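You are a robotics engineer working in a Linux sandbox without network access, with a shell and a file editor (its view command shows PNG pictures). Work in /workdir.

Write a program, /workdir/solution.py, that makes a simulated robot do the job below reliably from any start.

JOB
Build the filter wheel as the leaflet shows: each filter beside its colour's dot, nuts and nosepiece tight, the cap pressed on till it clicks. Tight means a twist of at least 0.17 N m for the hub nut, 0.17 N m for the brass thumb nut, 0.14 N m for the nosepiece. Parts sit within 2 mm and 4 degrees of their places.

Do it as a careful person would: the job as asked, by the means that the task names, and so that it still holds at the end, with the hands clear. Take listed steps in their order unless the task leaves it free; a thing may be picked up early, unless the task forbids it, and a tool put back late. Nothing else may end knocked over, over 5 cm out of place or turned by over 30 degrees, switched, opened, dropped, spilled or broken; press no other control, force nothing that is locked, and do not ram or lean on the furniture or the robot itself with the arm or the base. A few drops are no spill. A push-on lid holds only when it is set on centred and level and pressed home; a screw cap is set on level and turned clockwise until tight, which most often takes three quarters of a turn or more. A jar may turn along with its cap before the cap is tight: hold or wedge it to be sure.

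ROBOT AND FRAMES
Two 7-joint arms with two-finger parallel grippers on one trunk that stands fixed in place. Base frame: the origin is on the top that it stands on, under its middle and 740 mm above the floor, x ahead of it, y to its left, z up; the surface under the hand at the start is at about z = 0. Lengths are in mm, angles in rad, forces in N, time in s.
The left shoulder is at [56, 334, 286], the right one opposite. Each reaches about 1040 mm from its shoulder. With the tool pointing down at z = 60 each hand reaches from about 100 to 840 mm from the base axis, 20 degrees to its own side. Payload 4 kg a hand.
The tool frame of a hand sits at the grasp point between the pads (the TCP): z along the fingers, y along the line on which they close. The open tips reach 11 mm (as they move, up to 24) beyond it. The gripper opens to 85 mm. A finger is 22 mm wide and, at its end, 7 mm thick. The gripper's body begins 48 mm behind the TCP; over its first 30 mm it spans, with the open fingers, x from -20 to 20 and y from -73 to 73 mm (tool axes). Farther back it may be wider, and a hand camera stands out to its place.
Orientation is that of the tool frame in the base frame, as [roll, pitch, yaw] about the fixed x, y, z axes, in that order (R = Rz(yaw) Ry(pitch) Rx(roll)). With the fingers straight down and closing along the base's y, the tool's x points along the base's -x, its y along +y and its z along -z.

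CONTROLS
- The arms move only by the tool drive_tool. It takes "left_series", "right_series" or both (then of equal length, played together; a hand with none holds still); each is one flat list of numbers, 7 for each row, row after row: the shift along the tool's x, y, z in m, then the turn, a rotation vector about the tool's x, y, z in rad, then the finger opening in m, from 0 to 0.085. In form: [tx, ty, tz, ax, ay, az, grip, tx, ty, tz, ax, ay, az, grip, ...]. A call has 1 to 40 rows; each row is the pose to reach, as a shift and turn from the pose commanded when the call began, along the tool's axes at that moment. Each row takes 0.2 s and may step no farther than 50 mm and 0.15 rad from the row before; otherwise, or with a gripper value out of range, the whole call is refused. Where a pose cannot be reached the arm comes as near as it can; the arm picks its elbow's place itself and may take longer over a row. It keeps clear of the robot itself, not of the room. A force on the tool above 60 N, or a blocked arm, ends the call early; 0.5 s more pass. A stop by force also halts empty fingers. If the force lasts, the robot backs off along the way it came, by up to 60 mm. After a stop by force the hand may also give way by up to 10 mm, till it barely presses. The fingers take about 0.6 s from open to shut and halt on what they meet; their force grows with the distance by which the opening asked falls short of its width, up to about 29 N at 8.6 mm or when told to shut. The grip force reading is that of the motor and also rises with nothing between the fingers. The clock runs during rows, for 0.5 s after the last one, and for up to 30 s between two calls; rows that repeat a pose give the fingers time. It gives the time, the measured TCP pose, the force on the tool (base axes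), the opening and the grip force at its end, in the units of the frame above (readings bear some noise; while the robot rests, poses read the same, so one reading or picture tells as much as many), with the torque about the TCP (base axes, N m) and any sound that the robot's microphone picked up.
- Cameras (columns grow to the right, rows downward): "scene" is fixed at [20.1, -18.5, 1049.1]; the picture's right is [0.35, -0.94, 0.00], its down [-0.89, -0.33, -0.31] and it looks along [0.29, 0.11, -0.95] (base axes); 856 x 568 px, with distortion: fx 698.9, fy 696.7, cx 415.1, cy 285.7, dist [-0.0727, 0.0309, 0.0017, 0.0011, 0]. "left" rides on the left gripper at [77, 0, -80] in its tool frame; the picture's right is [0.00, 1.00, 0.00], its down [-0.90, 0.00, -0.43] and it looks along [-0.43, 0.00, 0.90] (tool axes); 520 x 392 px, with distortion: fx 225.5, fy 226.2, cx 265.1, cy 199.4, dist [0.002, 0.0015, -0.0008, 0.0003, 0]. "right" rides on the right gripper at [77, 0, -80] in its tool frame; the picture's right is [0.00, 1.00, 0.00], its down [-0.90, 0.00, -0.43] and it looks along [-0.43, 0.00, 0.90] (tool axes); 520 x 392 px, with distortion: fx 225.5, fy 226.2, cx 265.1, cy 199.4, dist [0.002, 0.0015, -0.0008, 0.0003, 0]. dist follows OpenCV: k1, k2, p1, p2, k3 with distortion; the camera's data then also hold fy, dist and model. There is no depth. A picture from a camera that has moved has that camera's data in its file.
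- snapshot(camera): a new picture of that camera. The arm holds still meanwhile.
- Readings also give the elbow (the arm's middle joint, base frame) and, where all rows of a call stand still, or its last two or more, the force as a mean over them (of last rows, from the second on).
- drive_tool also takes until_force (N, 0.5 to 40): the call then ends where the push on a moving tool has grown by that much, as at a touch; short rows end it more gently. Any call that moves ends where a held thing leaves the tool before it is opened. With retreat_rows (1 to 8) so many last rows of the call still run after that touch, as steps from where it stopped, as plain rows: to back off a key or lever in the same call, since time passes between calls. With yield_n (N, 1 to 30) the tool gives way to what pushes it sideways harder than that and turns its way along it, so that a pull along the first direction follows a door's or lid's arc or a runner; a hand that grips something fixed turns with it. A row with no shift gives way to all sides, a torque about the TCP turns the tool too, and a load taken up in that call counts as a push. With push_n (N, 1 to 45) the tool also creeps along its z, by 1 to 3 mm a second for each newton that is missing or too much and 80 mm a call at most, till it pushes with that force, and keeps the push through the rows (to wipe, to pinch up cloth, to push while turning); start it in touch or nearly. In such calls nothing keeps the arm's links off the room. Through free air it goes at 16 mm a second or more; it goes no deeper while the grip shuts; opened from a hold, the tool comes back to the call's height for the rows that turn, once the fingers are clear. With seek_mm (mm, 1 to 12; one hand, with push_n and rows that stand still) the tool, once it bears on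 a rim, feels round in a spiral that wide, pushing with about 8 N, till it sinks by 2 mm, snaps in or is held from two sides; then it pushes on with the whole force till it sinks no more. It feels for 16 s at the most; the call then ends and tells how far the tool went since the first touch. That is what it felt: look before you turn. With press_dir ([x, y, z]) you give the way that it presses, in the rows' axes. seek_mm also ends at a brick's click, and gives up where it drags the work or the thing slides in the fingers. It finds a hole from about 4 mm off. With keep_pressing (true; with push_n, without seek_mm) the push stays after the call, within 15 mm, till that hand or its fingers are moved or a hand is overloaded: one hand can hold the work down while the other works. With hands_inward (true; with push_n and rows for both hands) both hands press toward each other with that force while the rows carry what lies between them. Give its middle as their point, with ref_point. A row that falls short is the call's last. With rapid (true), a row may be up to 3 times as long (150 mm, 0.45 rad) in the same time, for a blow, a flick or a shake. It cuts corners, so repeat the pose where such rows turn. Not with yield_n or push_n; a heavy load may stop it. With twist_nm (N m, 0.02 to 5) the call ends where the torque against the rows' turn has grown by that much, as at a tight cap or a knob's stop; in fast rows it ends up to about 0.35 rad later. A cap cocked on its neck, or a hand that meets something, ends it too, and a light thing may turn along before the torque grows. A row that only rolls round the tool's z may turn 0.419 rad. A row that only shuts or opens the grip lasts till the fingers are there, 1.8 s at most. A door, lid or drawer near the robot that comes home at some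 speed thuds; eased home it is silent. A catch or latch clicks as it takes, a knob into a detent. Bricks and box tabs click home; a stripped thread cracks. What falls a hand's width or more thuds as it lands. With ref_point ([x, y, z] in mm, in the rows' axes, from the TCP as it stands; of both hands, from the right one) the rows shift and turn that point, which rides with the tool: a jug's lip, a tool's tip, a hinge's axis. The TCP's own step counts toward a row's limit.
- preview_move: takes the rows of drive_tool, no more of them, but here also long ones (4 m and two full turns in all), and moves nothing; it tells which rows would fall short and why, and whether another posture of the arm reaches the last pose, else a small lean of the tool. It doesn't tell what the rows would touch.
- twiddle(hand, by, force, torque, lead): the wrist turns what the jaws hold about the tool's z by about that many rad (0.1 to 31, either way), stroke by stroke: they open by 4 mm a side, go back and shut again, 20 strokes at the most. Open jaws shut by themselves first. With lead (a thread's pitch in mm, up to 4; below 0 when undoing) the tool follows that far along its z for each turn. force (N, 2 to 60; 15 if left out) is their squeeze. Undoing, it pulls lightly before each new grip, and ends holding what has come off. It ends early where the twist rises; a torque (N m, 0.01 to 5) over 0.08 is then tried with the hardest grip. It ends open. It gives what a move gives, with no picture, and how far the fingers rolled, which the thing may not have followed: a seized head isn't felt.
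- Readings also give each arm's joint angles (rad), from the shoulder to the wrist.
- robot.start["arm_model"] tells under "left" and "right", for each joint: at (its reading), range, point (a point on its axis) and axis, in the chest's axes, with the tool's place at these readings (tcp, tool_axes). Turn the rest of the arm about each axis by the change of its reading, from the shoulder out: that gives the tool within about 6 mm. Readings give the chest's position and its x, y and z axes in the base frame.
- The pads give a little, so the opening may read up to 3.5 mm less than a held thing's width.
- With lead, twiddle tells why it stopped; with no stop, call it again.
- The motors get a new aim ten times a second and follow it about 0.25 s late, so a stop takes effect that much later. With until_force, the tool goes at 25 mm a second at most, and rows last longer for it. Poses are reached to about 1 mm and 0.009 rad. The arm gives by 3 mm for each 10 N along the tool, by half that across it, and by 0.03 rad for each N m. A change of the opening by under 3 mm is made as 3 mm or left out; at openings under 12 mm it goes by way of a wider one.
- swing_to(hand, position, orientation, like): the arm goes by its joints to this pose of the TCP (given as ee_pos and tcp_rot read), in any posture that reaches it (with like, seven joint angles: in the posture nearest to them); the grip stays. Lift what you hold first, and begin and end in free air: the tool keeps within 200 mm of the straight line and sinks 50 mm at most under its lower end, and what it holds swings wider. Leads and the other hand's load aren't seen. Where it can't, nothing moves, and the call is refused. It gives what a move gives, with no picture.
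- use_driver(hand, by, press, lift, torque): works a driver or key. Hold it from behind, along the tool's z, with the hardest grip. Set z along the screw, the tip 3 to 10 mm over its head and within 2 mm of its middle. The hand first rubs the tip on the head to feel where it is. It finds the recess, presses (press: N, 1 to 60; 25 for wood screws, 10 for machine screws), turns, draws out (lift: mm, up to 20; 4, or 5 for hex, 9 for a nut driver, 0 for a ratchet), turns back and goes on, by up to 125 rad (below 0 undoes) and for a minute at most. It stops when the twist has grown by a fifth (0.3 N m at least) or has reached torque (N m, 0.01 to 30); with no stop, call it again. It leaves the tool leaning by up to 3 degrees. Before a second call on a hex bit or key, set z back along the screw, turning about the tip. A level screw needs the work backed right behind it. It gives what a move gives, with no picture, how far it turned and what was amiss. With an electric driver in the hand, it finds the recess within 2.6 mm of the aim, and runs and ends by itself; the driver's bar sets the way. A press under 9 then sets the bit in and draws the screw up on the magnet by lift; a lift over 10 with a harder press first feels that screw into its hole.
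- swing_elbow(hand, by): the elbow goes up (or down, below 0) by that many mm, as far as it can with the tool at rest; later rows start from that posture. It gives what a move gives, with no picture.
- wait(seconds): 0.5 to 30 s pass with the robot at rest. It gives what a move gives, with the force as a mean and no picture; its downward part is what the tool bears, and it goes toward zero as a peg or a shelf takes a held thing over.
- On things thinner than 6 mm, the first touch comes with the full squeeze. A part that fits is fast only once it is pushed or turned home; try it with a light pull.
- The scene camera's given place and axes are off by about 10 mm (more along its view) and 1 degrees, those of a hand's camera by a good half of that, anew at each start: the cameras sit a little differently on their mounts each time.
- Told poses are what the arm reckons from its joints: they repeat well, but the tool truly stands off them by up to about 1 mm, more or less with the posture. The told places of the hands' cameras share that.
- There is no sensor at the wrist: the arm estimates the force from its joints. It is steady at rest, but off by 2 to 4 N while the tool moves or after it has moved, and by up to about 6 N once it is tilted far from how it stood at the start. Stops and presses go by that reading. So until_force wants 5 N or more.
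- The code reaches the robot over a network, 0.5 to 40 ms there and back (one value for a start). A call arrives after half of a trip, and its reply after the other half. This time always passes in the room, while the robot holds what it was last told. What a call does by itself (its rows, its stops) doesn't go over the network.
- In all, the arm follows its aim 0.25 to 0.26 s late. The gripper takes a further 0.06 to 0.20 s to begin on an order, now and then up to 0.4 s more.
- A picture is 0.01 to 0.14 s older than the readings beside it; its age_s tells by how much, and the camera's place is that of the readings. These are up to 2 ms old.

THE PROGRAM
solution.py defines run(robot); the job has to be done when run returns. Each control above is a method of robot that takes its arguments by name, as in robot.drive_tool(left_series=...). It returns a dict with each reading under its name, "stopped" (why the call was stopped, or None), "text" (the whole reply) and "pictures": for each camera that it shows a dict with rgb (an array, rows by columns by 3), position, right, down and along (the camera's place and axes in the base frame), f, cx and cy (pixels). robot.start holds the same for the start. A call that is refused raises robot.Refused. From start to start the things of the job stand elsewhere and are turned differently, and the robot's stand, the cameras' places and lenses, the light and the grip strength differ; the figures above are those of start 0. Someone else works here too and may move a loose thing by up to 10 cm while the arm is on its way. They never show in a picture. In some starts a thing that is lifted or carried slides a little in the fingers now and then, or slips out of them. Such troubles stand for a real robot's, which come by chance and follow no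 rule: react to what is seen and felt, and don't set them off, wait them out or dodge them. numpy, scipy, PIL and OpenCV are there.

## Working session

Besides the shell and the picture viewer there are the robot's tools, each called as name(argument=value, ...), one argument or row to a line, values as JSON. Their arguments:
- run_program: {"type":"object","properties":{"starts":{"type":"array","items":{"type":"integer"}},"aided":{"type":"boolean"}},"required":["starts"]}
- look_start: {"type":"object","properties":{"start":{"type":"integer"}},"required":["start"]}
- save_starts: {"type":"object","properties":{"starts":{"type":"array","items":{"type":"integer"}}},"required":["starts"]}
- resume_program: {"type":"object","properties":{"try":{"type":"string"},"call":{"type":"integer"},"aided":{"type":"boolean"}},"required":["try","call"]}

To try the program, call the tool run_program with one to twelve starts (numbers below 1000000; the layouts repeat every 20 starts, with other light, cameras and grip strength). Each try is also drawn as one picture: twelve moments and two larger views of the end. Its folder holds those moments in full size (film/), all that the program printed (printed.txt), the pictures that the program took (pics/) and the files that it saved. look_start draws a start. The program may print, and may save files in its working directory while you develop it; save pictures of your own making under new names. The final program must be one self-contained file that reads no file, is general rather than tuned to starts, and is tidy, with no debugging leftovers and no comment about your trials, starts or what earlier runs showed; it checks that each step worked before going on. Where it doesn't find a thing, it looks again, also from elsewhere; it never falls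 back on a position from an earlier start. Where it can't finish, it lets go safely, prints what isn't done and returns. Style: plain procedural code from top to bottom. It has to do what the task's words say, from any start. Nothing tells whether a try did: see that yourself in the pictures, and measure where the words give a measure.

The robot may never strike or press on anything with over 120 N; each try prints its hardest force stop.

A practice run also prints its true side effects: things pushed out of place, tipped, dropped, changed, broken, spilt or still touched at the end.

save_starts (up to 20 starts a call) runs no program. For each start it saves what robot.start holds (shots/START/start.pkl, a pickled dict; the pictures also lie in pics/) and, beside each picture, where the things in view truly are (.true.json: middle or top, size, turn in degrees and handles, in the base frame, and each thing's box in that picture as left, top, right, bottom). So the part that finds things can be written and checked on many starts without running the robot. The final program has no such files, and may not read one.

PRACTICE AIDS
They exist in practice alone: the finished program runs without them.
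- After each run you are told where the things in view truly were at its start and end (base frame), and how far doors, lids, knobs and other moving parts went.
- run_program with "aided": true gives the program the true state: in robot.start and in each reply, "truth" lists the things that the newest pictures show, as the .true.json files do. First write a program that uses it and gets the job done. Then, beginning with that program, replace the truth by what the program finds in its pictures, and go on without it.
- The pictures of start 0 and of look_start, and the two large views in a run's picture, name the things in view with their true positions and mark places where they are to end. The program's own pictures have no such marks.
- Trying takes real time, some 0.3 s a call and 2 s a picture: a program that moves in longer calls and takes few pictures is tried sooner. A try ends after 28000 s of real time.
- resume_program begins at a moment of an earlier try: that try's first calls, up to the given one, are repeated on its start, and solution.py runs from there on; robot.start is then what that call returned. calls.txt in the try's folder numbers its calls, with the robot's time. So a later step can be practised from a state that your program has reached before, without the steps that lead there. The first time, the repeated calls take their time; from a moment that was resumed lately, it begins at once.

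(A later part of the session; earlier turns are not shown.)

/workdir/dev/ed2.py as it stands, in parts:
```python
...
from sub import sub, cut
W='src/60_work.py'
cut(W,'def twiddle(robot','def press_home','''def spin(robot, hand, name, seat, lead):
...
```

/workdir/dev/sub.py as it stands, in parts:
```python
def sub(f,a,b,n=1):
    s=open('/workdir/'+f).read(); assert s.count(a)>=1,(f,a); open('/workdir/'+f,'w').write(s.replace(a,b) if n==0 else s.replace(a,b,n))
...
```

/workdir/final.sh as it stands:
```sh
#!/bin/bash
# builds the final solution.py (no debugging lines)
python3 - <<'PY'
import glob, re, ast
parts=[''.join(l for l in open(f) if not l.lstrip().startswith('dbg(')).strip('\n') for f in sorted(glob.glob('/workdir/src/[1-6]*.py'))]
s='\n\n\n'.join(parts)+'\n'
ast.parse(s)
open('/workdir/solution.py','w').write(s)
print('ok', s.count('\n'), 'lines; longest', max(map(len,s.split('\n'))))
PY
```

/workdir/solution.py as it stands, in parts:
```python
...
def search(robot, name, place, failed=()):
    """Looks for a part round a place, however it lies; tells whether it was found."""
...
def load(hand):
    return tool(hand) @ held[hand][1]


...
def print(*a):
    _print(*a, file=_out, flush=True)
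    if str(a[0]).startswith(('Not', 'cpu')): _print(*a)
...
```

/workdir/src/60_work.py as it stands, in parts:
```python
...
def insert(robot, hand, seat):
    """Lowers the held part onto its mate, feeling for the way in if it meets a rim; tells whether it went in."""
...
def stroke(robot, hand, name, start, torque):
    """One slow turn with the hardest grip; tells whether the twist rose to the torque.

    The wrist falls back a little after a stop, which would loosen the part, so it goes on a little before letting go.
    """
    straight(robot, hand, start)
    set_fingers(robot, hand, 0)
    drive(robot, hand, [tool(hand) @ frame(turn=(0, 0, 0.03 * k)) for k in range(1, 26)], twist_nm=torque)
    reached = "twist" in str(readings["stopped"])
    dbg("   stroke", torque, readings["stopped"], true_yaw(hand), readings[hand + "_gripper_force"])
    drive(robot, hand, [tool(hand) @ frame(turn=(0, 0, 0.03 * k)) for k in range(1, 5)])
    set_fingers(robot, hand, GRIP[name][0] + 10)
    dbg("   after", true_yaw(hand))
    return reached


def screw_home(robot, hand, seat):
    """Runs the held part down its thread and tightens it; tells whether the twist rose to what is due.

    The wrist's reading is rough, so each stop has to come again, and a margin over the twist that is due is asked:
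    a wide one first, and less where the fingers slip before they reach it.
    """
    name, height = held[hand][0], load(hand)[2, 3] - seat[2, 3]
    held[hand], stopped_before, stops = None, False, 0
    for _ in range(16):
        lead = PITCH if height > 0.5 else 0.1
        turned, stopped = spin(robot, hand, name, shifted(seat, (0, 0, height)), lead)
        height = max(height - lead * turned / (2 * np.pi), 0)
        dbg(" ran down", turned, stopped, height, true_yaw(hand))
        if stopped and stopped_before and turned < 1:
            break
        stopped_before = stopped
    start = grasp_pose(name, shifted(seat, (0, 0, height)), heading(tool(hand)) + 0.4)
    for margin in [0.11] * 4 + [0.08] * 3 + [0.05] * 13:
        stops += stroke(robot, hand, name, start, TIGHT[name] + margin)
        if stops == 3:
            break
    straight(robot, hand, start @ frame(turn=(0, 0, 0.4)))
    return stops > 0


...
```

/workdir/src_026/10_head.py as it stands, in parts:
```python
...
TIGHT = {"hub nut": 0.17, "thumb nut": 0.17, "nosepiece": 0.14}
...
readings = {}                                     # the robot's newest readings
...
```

run_program(
  starts=[116,97,99,101,102],
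  aided=true,
)

```text
start 116: the program ran to its end; ended at 884 s after 390 calls; force stops 0; side effects: none; picture: runs/031_start116/film.png
truly, at the start (base frame, mm): drive base middle [245.0, 9.0, 31.0], turned 164.0 degrees; filter carousel middle [454.0, 194.0, 9.0], turned -87.0 degrees; red filter middle [242.0, 218.0, 8.0], turned -100.0 degrees; orange filter middle [294.0, 188.0, 8.0], turned 72.0 degrees; yellow filter middle [379.0, 352.0, 8.0], turned 61.0 degrees; green filter middle [234.0, 144.0, 8.0], turned 35.0 degrees; blue filter middle [242.0, 271.0, 8.0], turned 173.0 degrees; purple filter middle [360.0, 205.0, 8.0], turned -73.0 degrees; black keeper plate middle [269.0, -175.0, 7.0], turned -84.0 degrees; red wheel cover middle [460.0, -21.0, 24.0], turned 81.0 degrees; hub nut middle [162.0, -249.0, 6.0], turned -117.0 degrees; brass thumb nut middle [364.0, -197.0, 6.0], turned 109.0 degrees; brass thumb nut middle [286.0, -367.0, 6.0], turned 22.0 degrees; nosepiece middle [498.0, 315.0, 20.0], turned 133.0 degrees; yellow dust cap middle [402.0, -309.0, 7.0], turned -34.0 degrees; filter wheel leaflet middle [649.0, 67.0, 133.0], turned -89.0 degrees
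truly, at the end (base frame, mm): drive base middle [245.0, 9.0, 31.0], turned 164.0 degrees; filter carousel middle [245.0, 10.0, 29.0], turned 163.0 degrees; red filter middle [256.0, 48.0, 30.0], turned -147.0 degrees; orange filter middle [217.0, 39.0, 29.0], turned 70.0 degrees; yellow filter middle [206.0, 1.0, 29.0], turned -18.0 degrees; green filter middle [233.0, -29.0, 29.0], turned 81.0 degrees; blue filter middle [272.0, -19.0, 29.0], turned 143.0 degrees; purple filter middle [284.0, 19.0, 29.0], turned -105.0 degrees; black keeper plate middle [245.0, 10.0, 44.0], turned 163.0 degrees; red wheel cover middle [460.0, -21.0, 24.0], turned 81.0 degrees; hub nut middle [245.0, 9.0, 56.0], turned -131.0 degrees; brass thumb nut middle [364.0, -197.0, 6.0], turned 109.0 degrees; brass thumb nut middle [286.0, -367.0, 6.0], turned 22.0 degrees; nosepiece middle [498.0, 315.0, 20.0], turned 133.0 degrees; yellow dust cap middle [402.0, -309.0, 7.0], turned -34.0 degrees
Not done: hub nut, cover, thumb nut, thumb nut, nosepiece, cap
cpu 79.3

start 97: the program ran to its end; ended at 856 s after 425 calls; force stops 0; side effects: none; picture: runs/031_start97/film.png
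truly, at the start (base frame, mm): drive base middle [378.0, -53.0, 31.0], turned -54.0 degrees; filter carousel middle [408.0, 143.0, 9.0], turned -73.0 degrees; red filter middle [197.0, 188.0, 8.0], turned -83.0 degrees; orange filter middle [221.0, -49.0, 8.0], turned 0.0 degrees; yellow filter middle [410.0, 258.0, 8.0], turned 98.0 degrees; green filter middle [192.0, 129.0, 8.0], turned 39.0 degrees; blue filter middle [273.0, 343.0, 8.0], turned 150.0 degrees; purple filter middle [291.0, 185.0, 8.0], turned -115.0 degrees; red wheel cover middle [398.0, -263.0, 24.0], turned -94.0 degrees; hub nut middle [252.0, -386.0, 6.0], turned 79.0 degrees; brass thumb nut middle [295.0, -243.0, 6.0], turned -75.0 degrees; brass thumb nut middle [299.0, -431.0, 6.0], turned -79.0 degrees; nosepiece middle [497.0, 290.0, 20.0], turned 58.0 degrees; yellow dust cap middle [492.0, -393.0, 7.0], turned 9.0 degrees; filter wheel leaflet middle [609.0, -50.0, 133.0], turned -90.0 degrees
truly, at the end (base frame, mm): drive base middle [378.0, -53.0, 31.0], turned -54.0 degrees; filter carousel middle [378.0, -53.0, 29.0], turned -55.0 degrees; red filter middle [345.0, -77.0, 29.0], turned -123.0 degrees; orange filter middle [382.0, -93.0, 29.0], turned 4.0 degrees; yellow filter middle [414.0, -70.0, 29.0], turned 103.0 degrees; green filter middle [411.0, -30.0, 29.0], turned 92.0 degrees; blue filter middle [374.0, -13.0, 29.0], turned 110.0 degrees; purple filter middle [341.0, -36.0, 29.0], turned -140.0 degrees; black keeper plate middle [378.0, -53.0, 44.0], turned -54.0 degrees; red wheel cover middle [398.0, -263.0, 24.0], turned -94.0 degrees; hub nut middle [378.0, -53.0, 56.0], turned 129.0 degrees; brass thumb nut middle [295.0, -243.0, 6.0], turned -75.0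 degrees; brass thumb nut middle [299.0, -431.0, 6.0], turned -79.0 degrees; nosepiece middle [497.0, 290.0, 20.0], turned 58.0 degrees; yellow dust cap middle [492.0, -393.0, 7.0], turned 9.0 degrees
Not done: hub nut, cover, thumb nut, thumb nut, nosepiece, cap
cpu 62.5

start 99: the program ran to its end; ended at 825 s after 375 calls; force stops 0; side effects: none; picture: runs/031_start99/film.png
truly, at the start (base frame, mm): drive base middle [307.0, 57.0, 31.0], turned 23.0 degrees; filter carousel middle [471.0, 246.0, 9.0], turned -74.0 degrees; red filter middle [153.0, 214.0, 8.0], turned 179.0 degrees; orange filter middle [335.0, 202.0, 8.0], turned -146.0 degrees; yellow filter middle [477.0, 355.0, 8.0], turned 79.0 degrees; green filter middle [231.0, 208.0, 8.0], turned -54.0 degrees; blue filter middle [345.0, 373.0, 8.0], turned 122.0 degrees; purple filter middle [319.0, 258.0, 8.0], turned -131.0 degrees; black keeper plate middle [201.0, -143.0, 7.0], turned 105.0 degrees; red wheel cover middle [433.0, -144.0, 24.0], turned -91.0 degrees; hub nut middle [237.0, -333.0, 6.0], turned -124.0 degrees; brass thumb nut middle [338.0, -292.0, 6.0], turned -68.0 degrees; brass thumb nut middle [312.0, -343.0, 6.0], turned -104.0 degrees; nosepiece middle [383.0, 436.0, 20.0], turned 14.0 degrees; yellow dust cap middle [488.0, -341.0, 7.0], turned 48.0 degrees; filter wheel leaflet middle [659.0, 50.0, 133.0], turned -90.0 degrees
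truly, at the end (base frame, mm): drive base middle [307.0, 57.0, 31.0], turned 23.0 degrees; filter carousel middle [307.0, 57.0, 29.0], turned 23.0 degrees; red filter middle [323.0, 20.0, 29.0], turned 157.0 degrees; orange filter middle [347.0, 52.0, 29.0], turned 162.0 degrees; yellow filter middle [331.0, 89.0, 29.0], turned 40.0 degrees; green filter middle [291.0, 94.0, 29.0], turned -104.0 degrees; blue filter middle [268.0, 61.0, 30.0], turned 54.0 degrees; purple filter middle [283.0, 25.0, 29.0], turned -155.0 degrees; black keeper plate middle [307.0, 57.0, 44.0], turned 23.0 degrees; red wheel cover middle [433.0, -144.0, 24.0], turned -91.0 degrees; hub nut middle [307.0, 57.0, 56.0], turned -116.0 degrees; brass thumb nut middle [338.0, -292.0, 6.0], turned -68.0 degrees; brass thumb nut middle [312.0, -343.0, 6.0], turned -104.0 degrees; nosepiece middle [467.0, 394.0, 20.0], turned 14.0 degrees; yellow dust cap middle [488.0, -341.0, 7.0], turned 48.0 degrees
Not done: hub nut, cover, thumb nut, thumb nut, nosepiece, cap
cpu 61.6

start 101: the program ran to its end; ended at 798 s after 383 calls; force stops 0; side effects: none; picture: runs/031_start101/film.png
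truly, at the start (base frame, mm): drive base middle [402.0, -40.0, 31.0], turned -76.0 degrees; filter carousel middle [443.0, 160.0, 9.0], turned 90.0 degrees; red filter middle [259.0, 152.0, 8.0], turned -121.0 degrees; orange filter middle [317.0, 111.0, 8.0], turned -12.0 degrees; yellow filter middle [293.0, 257.0, 8.0], turned 158.0 degrees; green filter middle [226.0, -69.0, 8.0], turned -137.0 degrees; blue filter middle [145.0, 115.0, 8.0], turned 26.0 degrees; purple filter middle [348.0, 245.0, 8.0], turned 128.0 degrees; black keeper plate middle [190.0, -223.0, 7.0], turned 165.0 degrees; red wheel cover middle [446.0, -249.0, 24.0], turned -91.0 degrees; brass thumb nut middle [290.0, -360.0, 6.0], turned -101.0 degrees; brass thumb nut middle [343.0, -385.0, 6.0], turned -82.0 degrees; nosepiece middle [394.0, 310.0, 20.0], turned 77.0 degrees; yellow dust cap middle [359.0, -503.0, 7.0], turned -143.0 degrees; filter wheel leaflet middle [650.0, -37.0, 133.0], turned -88.0 degrees
truly, at the end (base frame, mm): drive base middle [402.0, -40.0, 31.0], turned -76.0 degrees; filter carousel middle [402.0, -40.0, 29.0], turned -76.0 degrees; red filter middle [363.0, -50.0, 29.0], turned -122.0 degrees; orange filter middle [391.0, -79.0, 29.0], turned -29.0 degrees; yellow filter middle [430.0, -69.0, 30.0], turned 170.0 degrees; green filter middle [441.0, -31.0, 29.0], turned -153.0 degrees; blue filter middle [413.0, -2.0, 29.0], turned -6.0 degrees; purple filter middle [374.0, -12.0, 29.0], turned 67.0 degrees; black keeper plate middle [403.0, -40.0, 44.0], turned -76.0 degrees; red wheel cover middle [446.0, -249.0, 24.0], turned -91.0 degrees; hub nut middle [402.0, -40.0, 56.0], turned 122.0 degrees; brass thumb nut middle [290.0, -360.0,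 6.0], turned -101.0 degrees; brass thumb nut middle [343.0, -385.0, 6.0], turned -82.0 degrees; nosepiece middle [394.0, 310.0, 20.0], turned 77.0 degrees; yellow dust cap middle [359.0, -503.0, 7.0], turned -143.0 degrees
Not done: hub nut, cover, thumb nut, thumb nut, nosepiece, cap
cpu 63.0

start 102: the program ran to its end; ended at 767 s after 345 calls; force stops 0; side effects: none; picture: runs/031_start102/film.png
truly, at the start (base frame, mm): drive base middle [410.0, 36.0, 31.0], turned 3.0 degrees; filter carousel middle [429.0, 207.0, 9.0], turned -5.0 degrees; red filter middle [120.0, 139.0, 8.0], turned -117.0 degrees; orange filter middle [162.0, 1.0, 8.0], turned -85.0 degrees; yellow filter middle [182.0, 225.0, 8.0], turned -5.0 degrees; green filter middle [218.0, 142.0, 8.0], turned -82.0 degrees; blue filter middle [264.0, 261.0, 8.0], turned -154.0 degrees; purple filter middle [334.0, 175.0, 8.0], turned -92.0 degrees; black keeper plate middle [205.0, -180.0, 7.0], turned 43.0 degrees; red wheel cover middle [404.0, -190.0, 24.0], turned -99.0 degrees; hub nut middle [320.0, -353.0, 6.0], turned -109.0 degrees; brass thumb nut middle [178.0, -290.0, 6.0], turned 73.0 degrees; brass thumb nut middle [228.0, -469.0, 6.0], turned -98.0 degrees; nosepiece middle [407.0, 377.0, 20.0], turned 150.0 degrees; yellow dust cap middle [502.0, -352.0, 7.0], turned 71.0 degrees; filter wheel leaflet middle [609.0, 0.0, 133.0], turned -90.0 degrees
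truly, at the end (base frame, mm): drive base middle [410.0, 36.0, 31.0], turned 3.0 degrees; filter carousel middle [410.0, 36.0, 29.0], turned 2.0 degrees; red filter middle [412.0, -3.0, 29.0], turned -144.0 degrees; orange filter middle [445.0, 18.0, 30.0], turned -113.0 degrees; yellow filter middle [443.0, 57.0, 29.0], turned -33.0 degrees; green filter middle [408.0, 76.0, 29.0], turned -35.0 degrees; blue filter middle [375.0, 54.0, 30.0], turned -167.0 degrees; purple filter middle [376.0, 14.0, 29.0], turned -121.0 degrees; black keeper plate middle [410.0, 36.0, 44.0], turned 3.0 degrees; red wheel cover middle [404.0, -190.0, 24.0], turned -99.0 degrees; hub nut middle [410.0, 36.0, 56.0], turned -77.0 degrees; brass thumb nut middle [178.0, -290.0, 6.0], turned 73.0 degrees; brass thumb nut middle [228.0, -469.0, 6.0], turned -98.0 degrees; nosepiece middle [407.0, 377.0, 20.0], turned 150.0 degrees; yellow dust cap middle [502.0, -352.0, 7.0], turned 71.0 degrees
Not done: hub nut, cover, thumb nut, thumb nut, nosepiece, cap
cpu 59.1
```

```bash
cd /workdir && cp final_026.py solution.py; grep -A14 'ran down.*True' runs/031_start101/debug.txt | cut -c1-300 | head -40; for s in 116 97 99 101 102; do echo "== $s"; python3 - <<EOF
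import re
o=[]
for l in open('runs/031_start$s/debug.txt'):
    m=re.search(r'ran down (\S+) (\S+) \S+ Y(\S+)/',l)
    if m and m.group(2)=='True': o.append('R%s:%s'%(m.group(1),m.group(3)))
    m=re.search(r'stroke (\S+) (.*) Y(\S+)/(\S+) (\S+)',l)
    if m: o.append('[%s%s %s'%(m.group(1),'' if m.group(2)=='None' else 'T',m.group(3)[:-2]));g=m.group(5)
    m=re.search(r'after Y(\S+)/(\S+)',l)
    if m: o.append('%s]'%m.group(1)[:-2])
print('grip',g,' '.join(o))
EOF
done
```

```text
[275]  ran down 5.67 True 0.53 Y159.0/-76.0
   #276 twiddle t=649.2 fingers rolled: 0.035 | strokes: 2 | stopped: the twist at the wrist rose to the torque asked for
[277]  ran down 0.04 True 0.53 Y140.0/-76.0
   #280 drive_tool t=656.9 stopped in row 11 (left hand): the torque grew by the amount asked; the commanded pose is now the measured one
[280]    stroke 0.28 stopped in row 11 (left hand): the torque grew by the amount asked; the commanded pose is now the measured one Y129.0/-76.0 43.6
[282]    after Y126.0/-76.0
   #285 drive_tool t=666.5 stopped in row 12 (left hand): the torque grew by the amount asked; the commanded pose is now the measured one
[285]    stroke 0.28 stopped in row 12 (left hand): the torque grew by the amount asked; the commanded pose is now the measured one Y126.0/-76.0 44.0
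[287]    after Y126.0/-76.0
   #290 drive_tool t=672.7 stopped in row 3 (left hand): the torque grew by the amount asked; the commanded pose is now the measured one
[290]    stroke 0.28 stopped in row 3 (left hand): the torque grew by the amount asked; the commanded pose is now the measured one Y126.0/-76.0 43.5
[292]    after Y126.0/-76.0
   #295 drive_tool t=683.0 stopped in row 13 (left hand): the torque grew by the amount asked; the commanded pose is now the measured one
[295]    stroke 0.28 stopped in row 13 (left hand): the torque grew by the amount asked; the commanded pose is now the measured one Y125.0/-76.0 44.2
[297]    after Y125.0/-76.0
   #300 drive_tool t=689.4 stopped in row 2 (left hand): the torque grew by the amount asked; the commanded pose is now the measured one
[300]    stroke 0.25 stopped in row 2 (left hand): the torque grew by the amount asked; the commanded pose is now the measured one Y125.0/-76.0 44.1
== 116
grip 19.7 R5.76:-111.0 R0.16:-115.0 [0.28 -126 -126] [0.28T -126 -126] [0.28 -127 -127] [0.28T -127 -127] [0.25T -127 -127] [0.25T -127 -127] [0.25T -128 -128] [0.22T -128 -128] [0.22 -128 -128] [0.22T -128 -129] [0.22T -129 -129] [0.22T -129 -129] [0.22T -129 -129] [0.22T -129 -129] [0.22 -129 -129] [0.22 -130 -130] [0.22 -130 -130] [0.22T -130 -130] [0.22 -130 -131] [0.22 -131 -131]
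== 97
grip 19.4 R5.64:150.0 R0.02:137.0 [0.28T 135 135] [0.28 134 134] [0.28 134 134] [0.28 133 133] [0.25T 133 133] [0.25T 132 132] [0.25T 132 132] [0.22T 132 132] [0.22T 132 132] [0.22T 132 131] [0.22T 131 131] [0.22T 131 131] [0.22T 131 131] [0.22T 131 131] [0.22T 130 130] [0.22T 130 130] [0.22T 130 130] [0.22T 130 130] [0.22 129 129] [0.22T 129 129]
== 99
grip 22.6 R5.81:-94.0 R0.02:-97.0 [0.28 -110 -110] [0.28T -110 -110] [0.28T -110 -110] [0.28 -111 -111] [0.25T -111 -111] [0.25T -111 -111] [0.25T -111 -111] [0.22T -111 -112] [0.22 -112 -112] [0.22 -112 -113] [0.22 -113 -113] [0.22T -113 -113] [0.22T -114 -114] [0.22T -114 -114] [0.22 -114 -114] [0.22T -114 -115] [0.22T -115 -115] [0.22T -115 -115] [0.22 -115 -115] [0.22 -116 -116]
== 101
grip 44.0 R5.67:159.0 R0.04:140.0 [0.28T 129 126] [0.28T 126 126] [0.28T 126 126] [0.28T 125 125] [0.25T 125 125] [0.25T 125 125] [0.25T 125 125] [0.22T 125 125] [0.22T 125 124] [0.22T 124 124] [0.22 124 124] [0.22T 123 123] [0.22T 123 123] [0.22T 123 123] [0.22T 123 123] [0.22T 123 122] [0.22T 122 122] [0.22T 122 122] [0.22T 122 122] [0.22T 122 122]
== 102
grip 27.3 R5.66:-48.0 R0.04:-56.0 [0.28T -62 -65] [0.28T -71 -71] [0.28T -71 -72] [0.28 -72 -72] [0.25T -73 -73] [0.25 -73 -73] [0.25 -74 -74] [0.22 -75 -75] [0.22T -75 -75] [0.22T -75 -75] [0.22T -75 -75] [0.22T -75 -75] [0.22T -76 -76] [0.22T -76 -76] [0.22T -76 -76] [0.22T -76 -76] [0.22T -76 -76] [0.22T -76 -76] [0.22T -77 -77] [0.22T -77 -77]
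```

```bash
cd /workdir && cat > dev/ed3.py <<'EOF'
import sys; sys.path.insert(0,'dev')
from sub import sub, cut
W='src/60_work.py'
sub(W,'reached = "twist" in str(readings["stopped"])','reached = "torque grew" in str(readings["stopped"])')
sub(W,'held[hand], stopped_before, stops = None, False, 0','held[hand], stopped_before, stops = None, False, []')
sub(W,'''    for margin in [0.11] * 4 + [0.08] * 3 + [0.05] * 13:
        stops += stroke(robot, hand, name, start, TIGHT[name] + margin)
        if stops == 3:
            break
''','''    for margin in [0.11] * 8 + [0.05] * 12:
        stops.append(stroke(robot, hand, name, start, TIGHT[name] + margin))
        if stops.count(True) - stops.count(False) == 4:
            break
''')
sub(W,'    return stops > 0\n','    return stops.count(True) >= 3\n')
EOF
python3 dev/ed3.py && ./mk.sh src/[1-6]*.py dev/rec.py && cat > dev/tq2.py <<'EOF'
import re,sys,glob
for d in sorted(glob.glob('/workdir/runs/%s*'%sys.argv[1])):
    print('==',d[-12:]);o=[]
    for l in open(d+'/debug.txt'):
        m=re.search(r' shut (hub nut|thumb nut|nosepiece) \S+ (\S+)',l)
        if m: o.append('\n  %s g%s:'%(m.group(1)[:5],m.group(2)))
        m=re.search(r'ran down (\S+) (\S+) \S+ Y(\S+)/',l)
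        if m and m.group(2)=='True': o.append('R%s:%s'%(m.group(1),m.group(3)[:-2]))
        m=re.search(r'stroke (\S+) (.*) Y(\S+)/(\S+) (\S+)',l)
        if m: a=m.group(3)[:-2];t='' if m.group(2)=='None' else 'T' if 'torque grew' in m.group(2) else '?'
        m=re.search(r'after Y(\S+)/(\S+)',l)
        if m: b=m.group(1)[:-2];o.append((a+'>' if a!=b else '')+b+t)
        if re.search('crack|strip',l): o.append('CRACK')
    print(' '.join(o))
EOF
```

```text
ok 1834 lines
```

run_program(
  starts=[116,97,99,101,96],
  aided=true,
)

```text
start 116: the program ran to its end; ended at 2069 s after 749 calls; force stops 0; side effects: none; picture: runs/032_start116/film.png
truly, at the start (base frame, mm): drive base middle [245.0, 9.0, 31.0], turned 164.0 degrees; filter carousel middle [454.0, 194.0, 9.0], turned -87.0 degrees; red filter middle [242.0, 218.0, 8.0], turned -100.0 degrees; orange filter middle [294.0, 188.0, 8.0], turned 72.0 degrees; yellow filter middle [379.0, 352.0, 8.0], turned 61.0 degrees; green filter middle [234.0, 144.0, 8.0], turned 35.0 degrees; blue filter middle [242.0, 271.0, 8.0], turned 173.0 degrees; purple filter middle [360.0, 205.0, 8.0], turned -73.0 degrees; black keeper plate middle [269.0, -175.0, 7.0], turned -84.0 degrees; red wheel cover middle [460.0, -21.0, 24.0], turned 81.0 degrees; hub nut middle [162.0, -249.0, 6.0], turned -117.0 degrees; brass thumb nut middle [364.0, -197.0, 6.0], turned 109.0 degrees; brass thumb nut middle [286.0, -367.0, 6.0], turned 22.0 degrees; nosepiece middle [498.0, 315.0, 20.0], turned 133.0 degrees; yellow dust cap middle [402.0, -309.0, 7.0], turned -34.0 degrees; filter wheel leaflet middle [649.0, 67.0, 133.0], turned -89.0 degrees
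truly, at the end (base frame, mm): drive base middle [245.0, 10.0, 31.0], turned 163.0 degrees; red filter middle [257.0, 49.0, 30.0], turned -147.0 degrees; black keeper plate middle [246.0, 10.0, 44.0], turned 163.0 degrees; red wheel cover middle [245.0, 10.0, 42.0], turned 163.0 degrees; brass thumb nut middle [176.0, 31.0, 52.0], turned 92.0 degrees; brass thumb nut middle [314.0, -10.0, 52.0], turned 91.0 degrees; nosepiece middle [257.0, 49.0, 67.0], turned 102.0 degrees; yellow dust cap middle [257.0, 49.0, 83.0], turned 24.0 degrees
cpu 96.8

start 97: the program ran to its end; ended at 1880 s after 762 calls; force stops 0; side effects: none; picture: runs/032_start97/film.png
truly, at the start (base frame, mm): drive base middle [378.0, -53.0, 31.0], turned -54.0 degrees; filter carousel middle [408.0, 143.0, 9.0], turned -73.0 degrees; red filter middle [197.0, 188.0, 8.0], turned -83.0 degrees; orange filter middle [221.0, -49.0, 8.0], turned 0.0 degrees; yellow filter middle [410.0, 258.0, 8.0], turned 98.0 degrees; green filter middle [192.0, 129.0, 8.0], turned 39.0 degrees; blue filter middle [273.0, 343.0, 8.0], turned 150.0 degrees; purple filter middle [291.0, 185.0, 8.0], turned -115.0 degrees; red wheel cover middle [398.0, -263.0, 24.0], turned -94.0 degrees; hub nut middle [252.0, -386.0, 6.0], turned 79.0 degrees; brass thumb nut middle [295.0, -243.0, 6.0], turned -75.0 degrees; brass thumb nut middle [299.0, -431.0, 6.0], turned -79.0 degrees; nosepiece middle [497.0, 290.0, 20.0], turned 58.0 degrees; yellow dust cap middle [492.0, -393.0, 7.0], turned 9.0 degrees; filter wheel leaflet middle [609.0, -50.0, 133.0], turned -90.0 degrees
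truly, at the end (base frame, mm): drive base middle [378.0, -54.0, 31.0], turned -54.0 degrees; red filter middle [345.0, -77.0, 29.0], turned -132.0 degrees; black keeper plate middle [377.0, -54.0, 44.0], turned -54.0 degrees; red wheel cover middle [378.0, -53.0, 42.0], turned -54.0 degrees; brass thumb nut middle [336.0, 5.0, 52.0], turned 37.0 degrees; brass thumb nut middle [420.0, -112.0, 52.0], turned -105.0 degrees; nosepiece middle [345.0, -76.0, 67.0], turned 20.0 degrees; yellow dust cap middle [345.0, -76.0, 83.0], turned 45.0 degrees
cpu 80.5

start 99: the program ran to its end; ended at 1671 s after 567 calls; force stops 0; side effects: none; picture: runs/032_start99/film.png
truly, at the start (base frame, mm): drive base middle [307.0, 57.0, 31.0], turned 23.0 degrees; filter carousel middle [471.0, 246.0, 9.0], turned -74.0 degrees; red filter middle [153.0, 214.0, 8.0], turned 179.0 degrees; orange filter middle [335.0, 202.0, 8.0], turned -146.0 degrees; yellow filter middle [477.0, 355.0, 8.0], turned 79.0 degrees; green filter middle [231.0, 208.0, 8.0], turned -54.0 degrees; blue filter middle [345.0, 373.0, 8.0], turned 122.0 degrees; purple filter middle [319.0, 258.0, 8.0], turned -131.0 degrees; black keeper plate middle [201.0, -143.0, 7.0], turned 105.0 degrees; red wheel cover middle [433.0, -144.0, 24.0], turned -91.0 degrees; hub nut middle [237.0, -333.0, 6.0], turned -124.0 degrees; brass thumb nut middle [338.0, -292.0, 6.0], turned -68.0 degrees; brass thumb nut middle [312.0, -343.0, 6.0], turned -104.0 degrees; nosepiece middle [383.0, 436.0, 20.0], turned 14.0 degrees; yellow dust cap middle [488.0, -341.0, 7.0], turned 48.0 degrees; filter wheel leaflet middle [659.0, 50.0, 133.0], turned -90.0 degrees
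truly, at the end (base frame, mm): drive base middle [306.0, 56.0, 31.0], turned 23.0 degrees; red filter middle [322.0, 20.0, 29.0], turned 172.0 degrees; black keeper plate middle [306.0, 56.0, 44.0], turned 23.0 degrees; red wheel cover middle [306.0, 56.0, 42.0], turned 23.0 degrees; brass thumb nut middle [240.0, 28.0, 52.0], turned -28.0 degrees; brass thumb nut middle [372.0, 84.0, 52.0], turned -121.0 degrees; nosepiece middle [322.0, 19.0, 67.0], turned -68.0 degrees; yellow dust cap middle [322.0, 19.0, 83.0], turned 26.0 degrees
cpu 96.3

start 101: the program ran to its end; ended at 1581 s after 557 calls; force stops 0; side effects: none; picture: runs/032_start101/film.png
truly, at the start (base frame, mm): drive base middle [402.0, -40.0, 31.0], turned -76.0 degrees; filter carousel middle [443.0, 160.0, 9.0], turned 90.0 degrees; red filter middle [259.0, 152.0, 8.0], turned -121.0 degrees; orange filter middle [317.0, 111.0, 8.0], turned -12.0 degrees; yellow filter middle [293.0, 257.0, 8.0], turned 158.0 degrees; green filter middle [226.0, -69.0, 8.0], turned -137.0 degrees; blue filter middle [145.0, 115.0, 8.0], turned 26.0 degrees; purple filter middle [348.0, 245.0, 8.0], turned 128.0 degrees; black keeper plate middle [190.0, -223.0, 7.0], turned 165.0 degrees; red wheel cover middle [446.0, -249.0, 24.0], turned -91.0 degrees; brass thumb nut middle [290.0, -360.0, 6.0], turned -101.0 degrees; brass thumb nut middle [343.0, -385.0, 6.0], turned -82.0 degrees; nosepiece middle [394.0, 310.0, 20.0], turned 77.0 degrees; yellow dust cap middle [359.0, -503.0, 7.0], turned -143.0 degrees; filter wheel leaflet middle [650.0, -37.0, 133.0], turned -88.0 degrees
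truly, at the end (base frame, mm): drive base middle [402.0, -40.0, 31.0], turned -76.0 degrees; red filter middle [363.0, -50.0, 30.0], turned -122.0 degrees; black keeper plate middle [401.0, -40.0, 44.0], turned -76.0 degrees; red wheel cover middle [402.0, -40.0, 42.0], turned -76.0 degrees; brass thumb nut middle [384.0, 30.0, 52.0], turned -69.0 degrees; brass thumb nut middle [419.0, -110.0, 52.0], turned -33.0 degrees; nosepiece middle [363.0, -49.0, 67.0], turned 76.0 degrees; yellow dust cap middle [363.0, -49.0, 83.0], turned -144.0 degrees
cpu 74.8

start 96: the program ran to its end; ended at 1441 s after 495 calls; force stops 0; side effects: none; picture: runs/032_start96/film.png
truly, at the start (base frame, mm): drive base middle [245.0, 9.0, 31.0], turned 164.0 degrees; filter carousel middle [454.0, 193.0, 9.0], turned -87.0 degrees; red filter middle [242.0, 218.0, 8.0], turned -100.0 degrees; orange filter middle [294.0, 188.0, 8.0], turned 72.0 degrees; yellow filter middle [380.0, 352.0, 8.0], turned 61.0 degrees; green filter middle [234.0, 144.0, 8.0], turned 35.0 degrees; blue filter middle [242.0, 271.0, 8.0], turned 173.0 degrees; purple filter middle [360.0, 205.0, 8.0], turned -73.0 degrees; black keeper plate middle [268.0, -175.0, 7.0], turned -84.0 degrees; red wheel cover middle [459.0, -21.0, 24.0], turned 81.0 degrees; hub nut middle [162.0, -249.0, 6.0], turned -117.0 degrees; brass thumb nut middle [364.0, -197.0, 6.0], turned 108.0 degrees; brass thumb nut middle [286.0, -367.0, 6.0], turned 22.0 degrees; nosepiece middle [498.0, 315.0, 20.0], turned 133.0 degrees; yellow dust cap middle [401.0, -309.0, 7.0], turned -34.0 degrees; filter wheel leaflet middle [649.0, 67.0, 133.0], turned -89.0 degrees
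truly, at the end (base frame, mm): drive base middle [245.0, 10.0, 31.0], turned 163.0 degrees; red filter middle [257.0, 48.0, 29.0], turned -147.0 degrees; black keeper plate middle [245.0, 10.0, 44.0], turned 163.0 degrees; red wheel cover middle [245.0, 10.0, 42.0], turned 163.0 degrees; brass thumb nut middle [176.0, 30.0, 52.0], turned 109.0 degrees; brass thumb nut middle [314.0, -11.0, 52.0], turned 81.0 degrees; nosepiece middle [257.0, 49.0, 67.0], turned 102.0 degrees; yellow dust cap middle [257.0, 49.0, 83.0], turned 24.0 degrees
cpu 70.6
```

```bash
cd /workdir && python3 dev/tq2.py 032; python3 dev/fin.py 032 | cut -c1-600
```

```text
== 032_start101

  hub n g43.8: 
  hub n g43.7: R5.34:173 R0.21:157 139T 133>130T 130T 127 127>126T 126T 
  thumb g43.1: R5.66:32 R0.02:26 3>-4T -17>-23T -30>-33T -34>-38T 
  thumb g44.2: 
  thumb g44.5: R3.16:115 R0.04:114 91>85T 42>35 -7>-14 -50>-55 -57T -60>-61T -62>-67T -67>-68T -68>-69T -69T 
  nosep g43.6: R5.62:98 R0.04:99 94>88T 79>76T 76T 76T
== 032_start116

  hub n g19.8: R6.07:-98 R0.16:-123 -126 -126 -127T -127 -127T -128 -128 -129 -129T -129T -129 -130 -130T -131 -131T -131T -131 -132 -132T -132T 
  thumb g19.8: R5.62:147 R0.04:147 140>133T 128>126T 124>122T 116>115 111 108>107 107>106T 102>101 99T 96 95>94T 94>93T 93>92T 92>91T 
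  thumb g19.2: 
  thumb g19.7: R0.04:118 R0.0:119 100>97 97 96 96 96T 95 95T 94 94T 94 93 93T 93 92T 92T 92T 91 91T 91T 91 
  nosep g20.0: R5.62:122 R0.0:122 102T 102T 102T 102T
== /032_start96

  hub n g34.6: R5.38:-91 R0.05:-104 -132T -133>-137T -137T -137>-138T 
  thumb g35.1: R5.67:148 R0.02:143 125>119T 119>116T 114>112T 111>109T 
  thumb g34.5: 
  thumb g34.2: R5.44:137 R0.04:130 125>119T 86T 84>81T 81T 
  nosep g35.1: R5.79:122 R0.02:120 116>114T 112>105T 104>102T 102T
== /032_start97

  hub n g20.1: 
  hub n g19.9: R5.62:150 R0.04:138 135 135 135T 134T 134T 134T 134T 133 133T 132T 
  thumb g19.1: R5.67:-39 R0.0:-40 -55>-56T -61>-63T -78>-79 -85>-86T -89>-91 -93 -96 -97T -97T -98T -101 -103 -104T -104>-105T -105>-106T -106T 
  thumb g19.3: R2.16:-109 R0.02:-113 -150>-156 161>154 122>115 75>73 42 40T 39 39T 39T 39T 39>38 38T 38T 38T 38T 38>37T 37T 37T 
  nosep g20.0: 
  nosep g19.6: R5.66:41 R0.02:41 39>33T 25>20T 21>20T 20T
== /032_start99

  hub n g22.3: R5.81:-86 R0.04:-97 -108 -108>-109T -109T -109>-110T -110T -110T 
  thumb g22.5: R6.11:-82 R0.04:-84 -102>-108T -109>-112T -118>-120T -120>-121T 
  thumb g23.3: R5.52:11 R0.02:9 -1>-8T -27T -27>-28T -28T 
  nosep g22.3: R5.66:-57 R0.02:-58 -68T -68T -67>-68T -67>-68T
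032_start101 carousel@557(-0.2,-1.0) z29 t0 yaw+0; red@557(0.3,0.3) z30 t0; orange@557(0.5,0.2) z29 t2; yellow@557(-0.4,-0.7) z30 t0; green@557(-0.7,0.5) z29 t2; blue@557(0.2,1.1) z29 t0; purple@557(0.3,-0.0) z29 t1; plate@557(-0.2,-1.0) z44 t0 yaw+0; cover@557(0.0,0.0) z42 t0 yaw+0; nosepiece@557(-0.7,-0.0) z67 t0; cap@557(-0.7,-0.0) z83 t0; nut@395(0.0,0.0) z56 t0
032_start116 carousel@749(0.0,0.0) z29 t0 yaw+0; red@749(0.8,-0.1) z30 t0; orange@749(-0.4,-0.0) z29 t2; yellow@749(0.0,-0.0) z29 t0; green@749(-0.4,0.6) z29 t1; blue@749(0.3,0.7) z29 t2; purple@749(1.0,-0.2) z29 t2; plate@749(-1.0,-0.3) z44 t0 yaw+0; cover@749(0.0,0.0) z42 t0 yaw+0; nut@749(0.0,0.0) z56 t0; nosepiece@749(-0.1,-0.8) z67 t0; cap@749(-0.1,-0.8) z83 t0
032_start96 carousel@495(0.0,0.0) z29 t0 yaw+0; red@495(-0.2,-0.4) z29 t2; orange@495(-0.4,-0.0) z29 t0; yellow@495(-0.9,0.2) z29 t0; green@495(0.5,0.9) z29 t2; blue@495(0.3,0.7) z30 t0; purple@495(1.0,-0.2) z29 t2; plate@495(0.0,0.0) z44 t0 yaw+0; cover@495(0.0,0.0) z42 t0 yaw+0; nut@495(0.0,0.0) z56 t0; nosepiece@495(-0.1,-0.8) z67 t0; cap@495(-0.1,-0.8) z83 t0
032_start97 carousel@762(-0.6,-0.8) z29 t0 yaw+0; red@762(0.2,-0.8) z29 t1; orange@762(0.2,-0.2) z29 t2; yellow@762(-0.2,-0.9) z29 t2; green@762(-0.6,-0.2) z29 t0; blue@762(0.2,-0.2) z29 t1; purple@762(0.7,-0.5) z29 t2; cover@762(-0.8,0.6) z42 t0 yaw+0; nut@417(-0.8,0.6) z56 t0; nosepiece@762(-1.6,0.4) z67 t0; cap@762(-1.6,0.4) z83 t0; plate@762(-0.6,-0.8) z44 t0 yaw+0
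032_start99 carousel@567(0.0,0.0) z29 t0 yaw+0; red@567(-0.6,0.7) z29 t2; orange@567(0.3,-0.1) z29 t1; yellow@567(-0.0,0.1) z29 t0; green@567(0.3,0.3) z29 t0; blue@567(0.3,-0.1) z30 t0; purple@567(-0.0,0.1) z29 t2; plate@567(0.0,0.0) z44 t0 yaw+0; cover@567(0.0,0.0) z42 t0 yaw+0; nut@567(0.0,0.0) z56 t0; nosepiece@567(0.3,-0.3) z67 t0; cap@567(0.3,-0.3) z83 t0
```

```bash
cd /workdir && cp final_026.py solution.py && cat > dev/tq3.py <<'EOF'
import sys,pickle,glob,os,numpy as np
rows=[]
for pat in sys.argv[1:]:
  for d in sorted(glob.glob(f'/workdir/runs/{pat}*')):
    if not os.path.exists(d+'/log.pkl'): continue
    L=pickle.load(open(d+'/log.pkl','rb'))
    tw=[i for i,(n,kw,r) in enumerate(L) if n=='twiddle' and isinstance(r,dict)]
    groups=[]
    for i in tw:
        if not groups or i-groups[-1][-1]>6: groups.append([])
        groups[-1].append(i)
    k=0
    for g in groups:
        h=L[g[0]][1]['hand'];p=np.array(L[g[0]][2][h+'_ee_pos'][:2])
        def yaw(i):
            r=L[i][2]
            if not isinstance(r,dict): return None
            c=[t for t in r.get('truth') or [] if ('nut' in t['name'] or 'nose' in t['name']) and np.linalg.norm(np.array(t['centre'][:2])-p)<6]
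            b=[t['yaw'] for t in r.get('truth') or [] if t['name']=='drive base']
            return (c[0]['name'],c[0]['yaw'],b[0] if b else 0) if c else None
        y0=yaw(g[0]-1)
        if not y0: continue
        tot=0;prev=y0[1];first=None;seq=[]
        end=next((j for j in range(g[-1],len(L)) if L[j][0]=='snapshot'),len(L)-1)
        for i in range(g[0],end+1):
            y=yaw(i)
            if not y: continue
            exp=np.degrees(float(L[i][2]['fingers rolled'])) if L[i][0]=='twiddle' else 0
            dd=(prev-y[1]-exp+180)%360-180+exp;tot+=dd;prev=y[1]
            if L[i][0]=='twiddle':
                seq.append(round(dd))
                if L[i][2]['stopped'] and first is None: first=tot
        nm=y0[0][:5]
        if nm=='brass': k+=1;nm+=str(k)
        rows.append((nm,L[g[0]-1][2][h+'_gripper_force'],os.path.basename(d),first,tot,(prev-y0[2])%360,seq[:7]))
for r in sorted(rows): print('%-7s g%4.1f %-13s first stop %s  total %d  rel.base %d'%r[:6],r[6])
EOF
python3 dev/tq3.py 025 032
```

```text
brass1  g19.2 032_start97   first stop 2170.0  total 2237  rel.base 308 [361, 361, 361, 361, 362, 364, 1]
brass1  g19.6 032_start116  first stop 2162.0  total 2218  rel.base 287 [360, 360, 360, 360, 360, 362, 0]
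brass1  g19.9 025_start97   first stop 2167.0  total 2185  rel.base 0 [360, 361, 361, 362, 362, 361, 13]
brass1  g22.3 032_start99   first stop 2161.0  total 2200  rel.base 216 [360, 360, 360, 360, 360, 361, 2]
brass1  g22.6 025_start99   first stop 2166.0  total 2187  rel.base 235 [361, 362, 363, 360, 360, 360, 14]
brass1  g24.0 025_start100  first stop 2161.0  total 2195  rel.base 253 [362, 360, 360, 361, 360, 358, 25]
brass1  g26.9 025_start102  first stop 2164.0  total 2187  rel.base 43 [361, 361, 361, 361, 363, 357, 17]
brass1  g28.4 025_start104  first stop 2167.0  total 2185  rel.base 48 [361, 361, 361, 362, 362, 360, 18]
brass1  g28.8 025_start98   first stop 2166.0  total 2218  rel.base 223 [357, 360, 360, 360, 360, 360, 9]
brass1  g34.8 032_start96   first stop 2163.0  total 2202  rel.base 306 [361, 360, 360, 361, 360, 361, 5]
brass1  g35.5 025_start96   first stop 2162.0  total 2210  rel.base 298 [360, 362, 360, 361, 360, 359, 35]
brass1  g43.5 032_start101  first stop 2165.0  total 2235  rel.base 38 [361, 361, 363, 361, 361, 358, 6]
brass1  g43.9 025_start101  first stop 2163.0  total 2210  rel.base 63 [362, 361, 363, 361, 360, 356, 33]
brass2  g19.8 032_start116  first stop 2134.0  total 2161  rel.base 287 [362, 360, 360, 361, 359, 341, -9]
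brass2  g19.9 025_start97   first stop 2135.0  total 2160  rel.base 6 [358, 357, 358, 359, 359, 344, 27]
brass2  g19.9 032_start97   first stop 1945.0  total 2159  rel.base 91 [360, 359, 359, 359, 357, 151, 4]
brass2  g22.7 032_start99   first stop 2123.0  total 2162  rel.base 309 [357, 359, 359, 360, 360, 328, 2]
brass2  g22.9 025_start99   first stop 2142.0  total 2163  rel.base 253 [361, 360, 360, 360, 360, 341, 20]
brass2  g24.0 025_start100  first stop 2132.0  total 2164  rel.base 337 [357, 360, 359, 360, 361, 335, 32]
brass2  g26.8 025_start102  first stop 2146.0  total 2165  rel.base 346 [363, 362, 360, 360, 360, 341, 18]
brass2  g28.4 025_start104  first stop 2157.0  total 2168  rel.base 80 [360, 360, 361, 360, 361, 355, 11]
brass2  g28.9 025_start98   first stop 2036.0  total 2167  rel.base 282 [362, 361, 360, 360, 360, 233, 86]
brass2  g34.5 025_start96   first stop 2124.0  total 2172  rel.base 280 [362, 362, 360, 361, 360, 319, 42]
brass2  g34.5 032_start96   first stop 2115.0  total 2171  rel.base 277 [361, 361, 360, 360, 360, 313, 7]
brass2  g43.8 025_start101  first stop 2137.0  total 2172  rel.base 24 [360, 359, 359, 358, 359, 342, 30]
brass2  g43.9 032_start101  first stop 1987.0  total 2171  rel.base 7 [361, 360, 361, 360, 360, 185, 1]
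hub n   g19.4 025_start97   first stop 2149.0  total 2170  rel.base 203 [358, 359, 357, 356, 359, 360, 20]
hub n   g19.9 032_start97   first stop 2154.0  total 2172  rel.base 186 [362, 361, 360, 360, 360, 351, 12]
hub n   g20.1 032_start116  first stop 2140.0  total 2174  rel.base 64 [359, 358, 359, 356, 358, 350, 25]
hub n   g22.9 025_start99   first stop 2113.0  total 2172  rel.base 225 [357, 360, 360, 360, 360, 316, 57]
hub n   g22.9 032_start99   first stop 2147.0  total 2171  rel.base 227 [358, 359, 360, 360, 360, 350, 11]
hub n   g24.5 025_start100  first stop 2153.0  total 2173  rel.base 315 [359, 359, 360, 359, 360, 356, 20]
hub n   g27.0 025_start102  first stop 2147.0  total 2172  rel.base 284 [356, 360, 359, 361, 360, 351, 24]
hub n   g28.9 025_start98   first stop 2147.0  total 2176  rel.base 89 [360, 359, 360, 360, 361, 347, 28]
hub n   g29.0 025_start104  first stop 2145.0  total 2175  rel.base 312 [358, 359, 360, 360, 360, 348, 30]
hub n   g34.6 032_start96   first stop 2133.0  total 2180  rel.base 58 [360, 359, 359, 359, 360, 336, 13]
hub n   g35.0 025_start96   first stop 2155.0  total 2180  rel.base 58 [360, 359, 359, 358, 358, 361, 24]
hub n   g43.7 025_start101  first stop 2149.0  total 2181  rel.base 203 [359, 360, 360, 360, 360, 350, 29]
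hub n   g43.9 032_start101  first stop 2135.0  total 2182  rel.base 202 [360, 359, 360, 360, 359, 337, 16]
nosep   g19.5 025_start97   first stop 1060.0  total 1080  rel.base 103 [360, 359, 341, 14, 4, 2]
nosep   g19.5 032_start116  first stop 1061.0  total 1081  rel.base 298 [360, 360, 341, 0]
nosep   g20.2 032_start97   first stop 1059.0  total 1080  rel.base 74 [360, 360, 339, 0]
nosep   g22.8 025_start99   first stop 1071.0  total 1078  rel.base 270 [361, 360, 350, 6, -6, 7]
nosep   g22.9 032_start99   first stop 1069.0  total 1080  rel.base 269 [360, 360, 349, 1]
nosep   g24.1 025_start100  first stop 1058.0  total 1078  rel.base 81 [358, 359, 341, 22, -5, 3]
nosep   g27.3 025_start102  first stop 1070.0  total 1076  rel.base 78 [360, 360, 350, 5, -6, 7]
nosep   g28.9 025_start104  first stop 1062.0  total 1080  rel.base 206 [357, 360, 345, 18, -1, 1]
nosep   g29.1 025_start98   first stop 1058.0  total 1079  rel.base 338 [361, 362, 335, 17, 4, 0]
nosep   g34.3 025_start96   first stop 1059.0  total 1079  rel.base 300 [360, 359, 340, 15, 4, 1]
nosep   g34.9 032_start96   first stop 1060.0  total 1080  rel.base 298 [360, 360, 340, 2]
nosep   g43.9 025_start101  first stop 1061.0  total 1080  rel.base 152 [361, 360, 340, 13, 6, 0]
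nosep   g44.4 032_start101  first stop 1058.0  total 1080  rel.base 152 [360, 360, 338, -1]
```

```bash
cd /workdir && ./final.sh && python3 dev/lint.py; grep -n 'dbg\|pz(\|keep(\|true_yaw\|truth\|open(' solution.py; cp solution.py final_033.py; cp -r src src_033; md5sum solution.py; diff final_026.py solution.py
```

```text
ok 1751 lines; longest 120
unused top ['run']
undefined in lookup {'layer'}
30e6802535c396782021ec80754f4502  solution.py
1511,1512c1511,1512
< def twiddle(robot, hand, name, seat, by, torque, lead):
<     """Turns the part at the seat, and rolls the wrist back; gives how far it turned and whether the twist rose."""
---
> def spin(robot, hand, name, seat, lead):
>     """Turns the part at the seat once round, or till it stops; gives the angle and whether it stopped."""
1514c1514
<     reply = note(robot.twiddle(hand=hand, by=by, force=60, torque=torque, lead=lead))
---
>     reply = note(robot.twiddle(hand=hand, by=2 * np.pi, force=60, torque=0.07, lead=lead))
1524a1525,1538
> def stroke(robot, hand, name, start, torque):
>     """One slow turn with the hardest grip; tells whether the twist rose to the torque.
> 
>     The wrist falls back a little after a stop, which would loosen the part, so it goes on a little before letting go.
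>     """
>     straight(robot, hand, start)
>     set_fingers(robot, hand, 0)
>     drive(robot, hand, [tool(hand) @ frame(turn=(0, 0, 0.03 * k)) for k in range(1, 26)], twist_nm=torque)
>     reached = "torque grew" in str(readings["stopped"])
>     drive(robot, hand, [tool(hand) @ frame(turn=(0, 0, 0.03 * k)) for k in range(1, 5)])
>     set_fingers(robot, hand, GRIP[name][0] + 10)
>     return reached
> 
> 
1528c1542,1543
<     A good margin over that twist is asked first, and less where the fingers slip before it is reached.
---
>     The wrist's reading is rough, so each stop has to come again, and a margin over the twist that is due is asked:
>     a wide one first, and less where the fingers slip before they reach it.
1531,1532c1546,1547
<     held[hand], margins, stops = None, [0.08, 0.08, 0.06, 0.04, 0.02, 0.01], 0
<     for _ in range(20):
---
>     held[hand], stopped_before, stops = None, False, []
>     for _ in range(16):
1534c1549
<         turned, seated = twiddle(robot, hand, name, shifted(seat, (0, 0, height)), 2 * np.pi, 0.07, lead)
---
>         turned, stopped = spin(robot, hand, name, shifted(seat, (0, 0, height)), lead)
1536,1539c1551,1557
<         if seated:
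<             torque = TIGHT[name] + margins.pop(0)
<             stops += twiddle(robot, hand, name, shifted(seat, (0, 0, height)), 1.5, torque, 0.1)[1]
<         if stops == 2 or not margins:
---
>         if stopped and stopped_before and turned < 1:
>             break
>         stopped_before = stopped
>     start = grasp_pose(name, shifted(seat, (0, 0, height)), heading(tool(hand)) + 0.4)
>     for margin in [0.11] * 8 + [0.05] * 12:
>         stops.append(stroke(robot, hand, name, start, TIGHT[name] + margin))
>         if stops.count(True) - stops.count(False) == 4:
1541c1559,1560
<     return stops > 0
---
>     straight(robot, hand, start @ frame(turn=(0, 0, 0.4)))
>     return stops.count(True) >= 3
```

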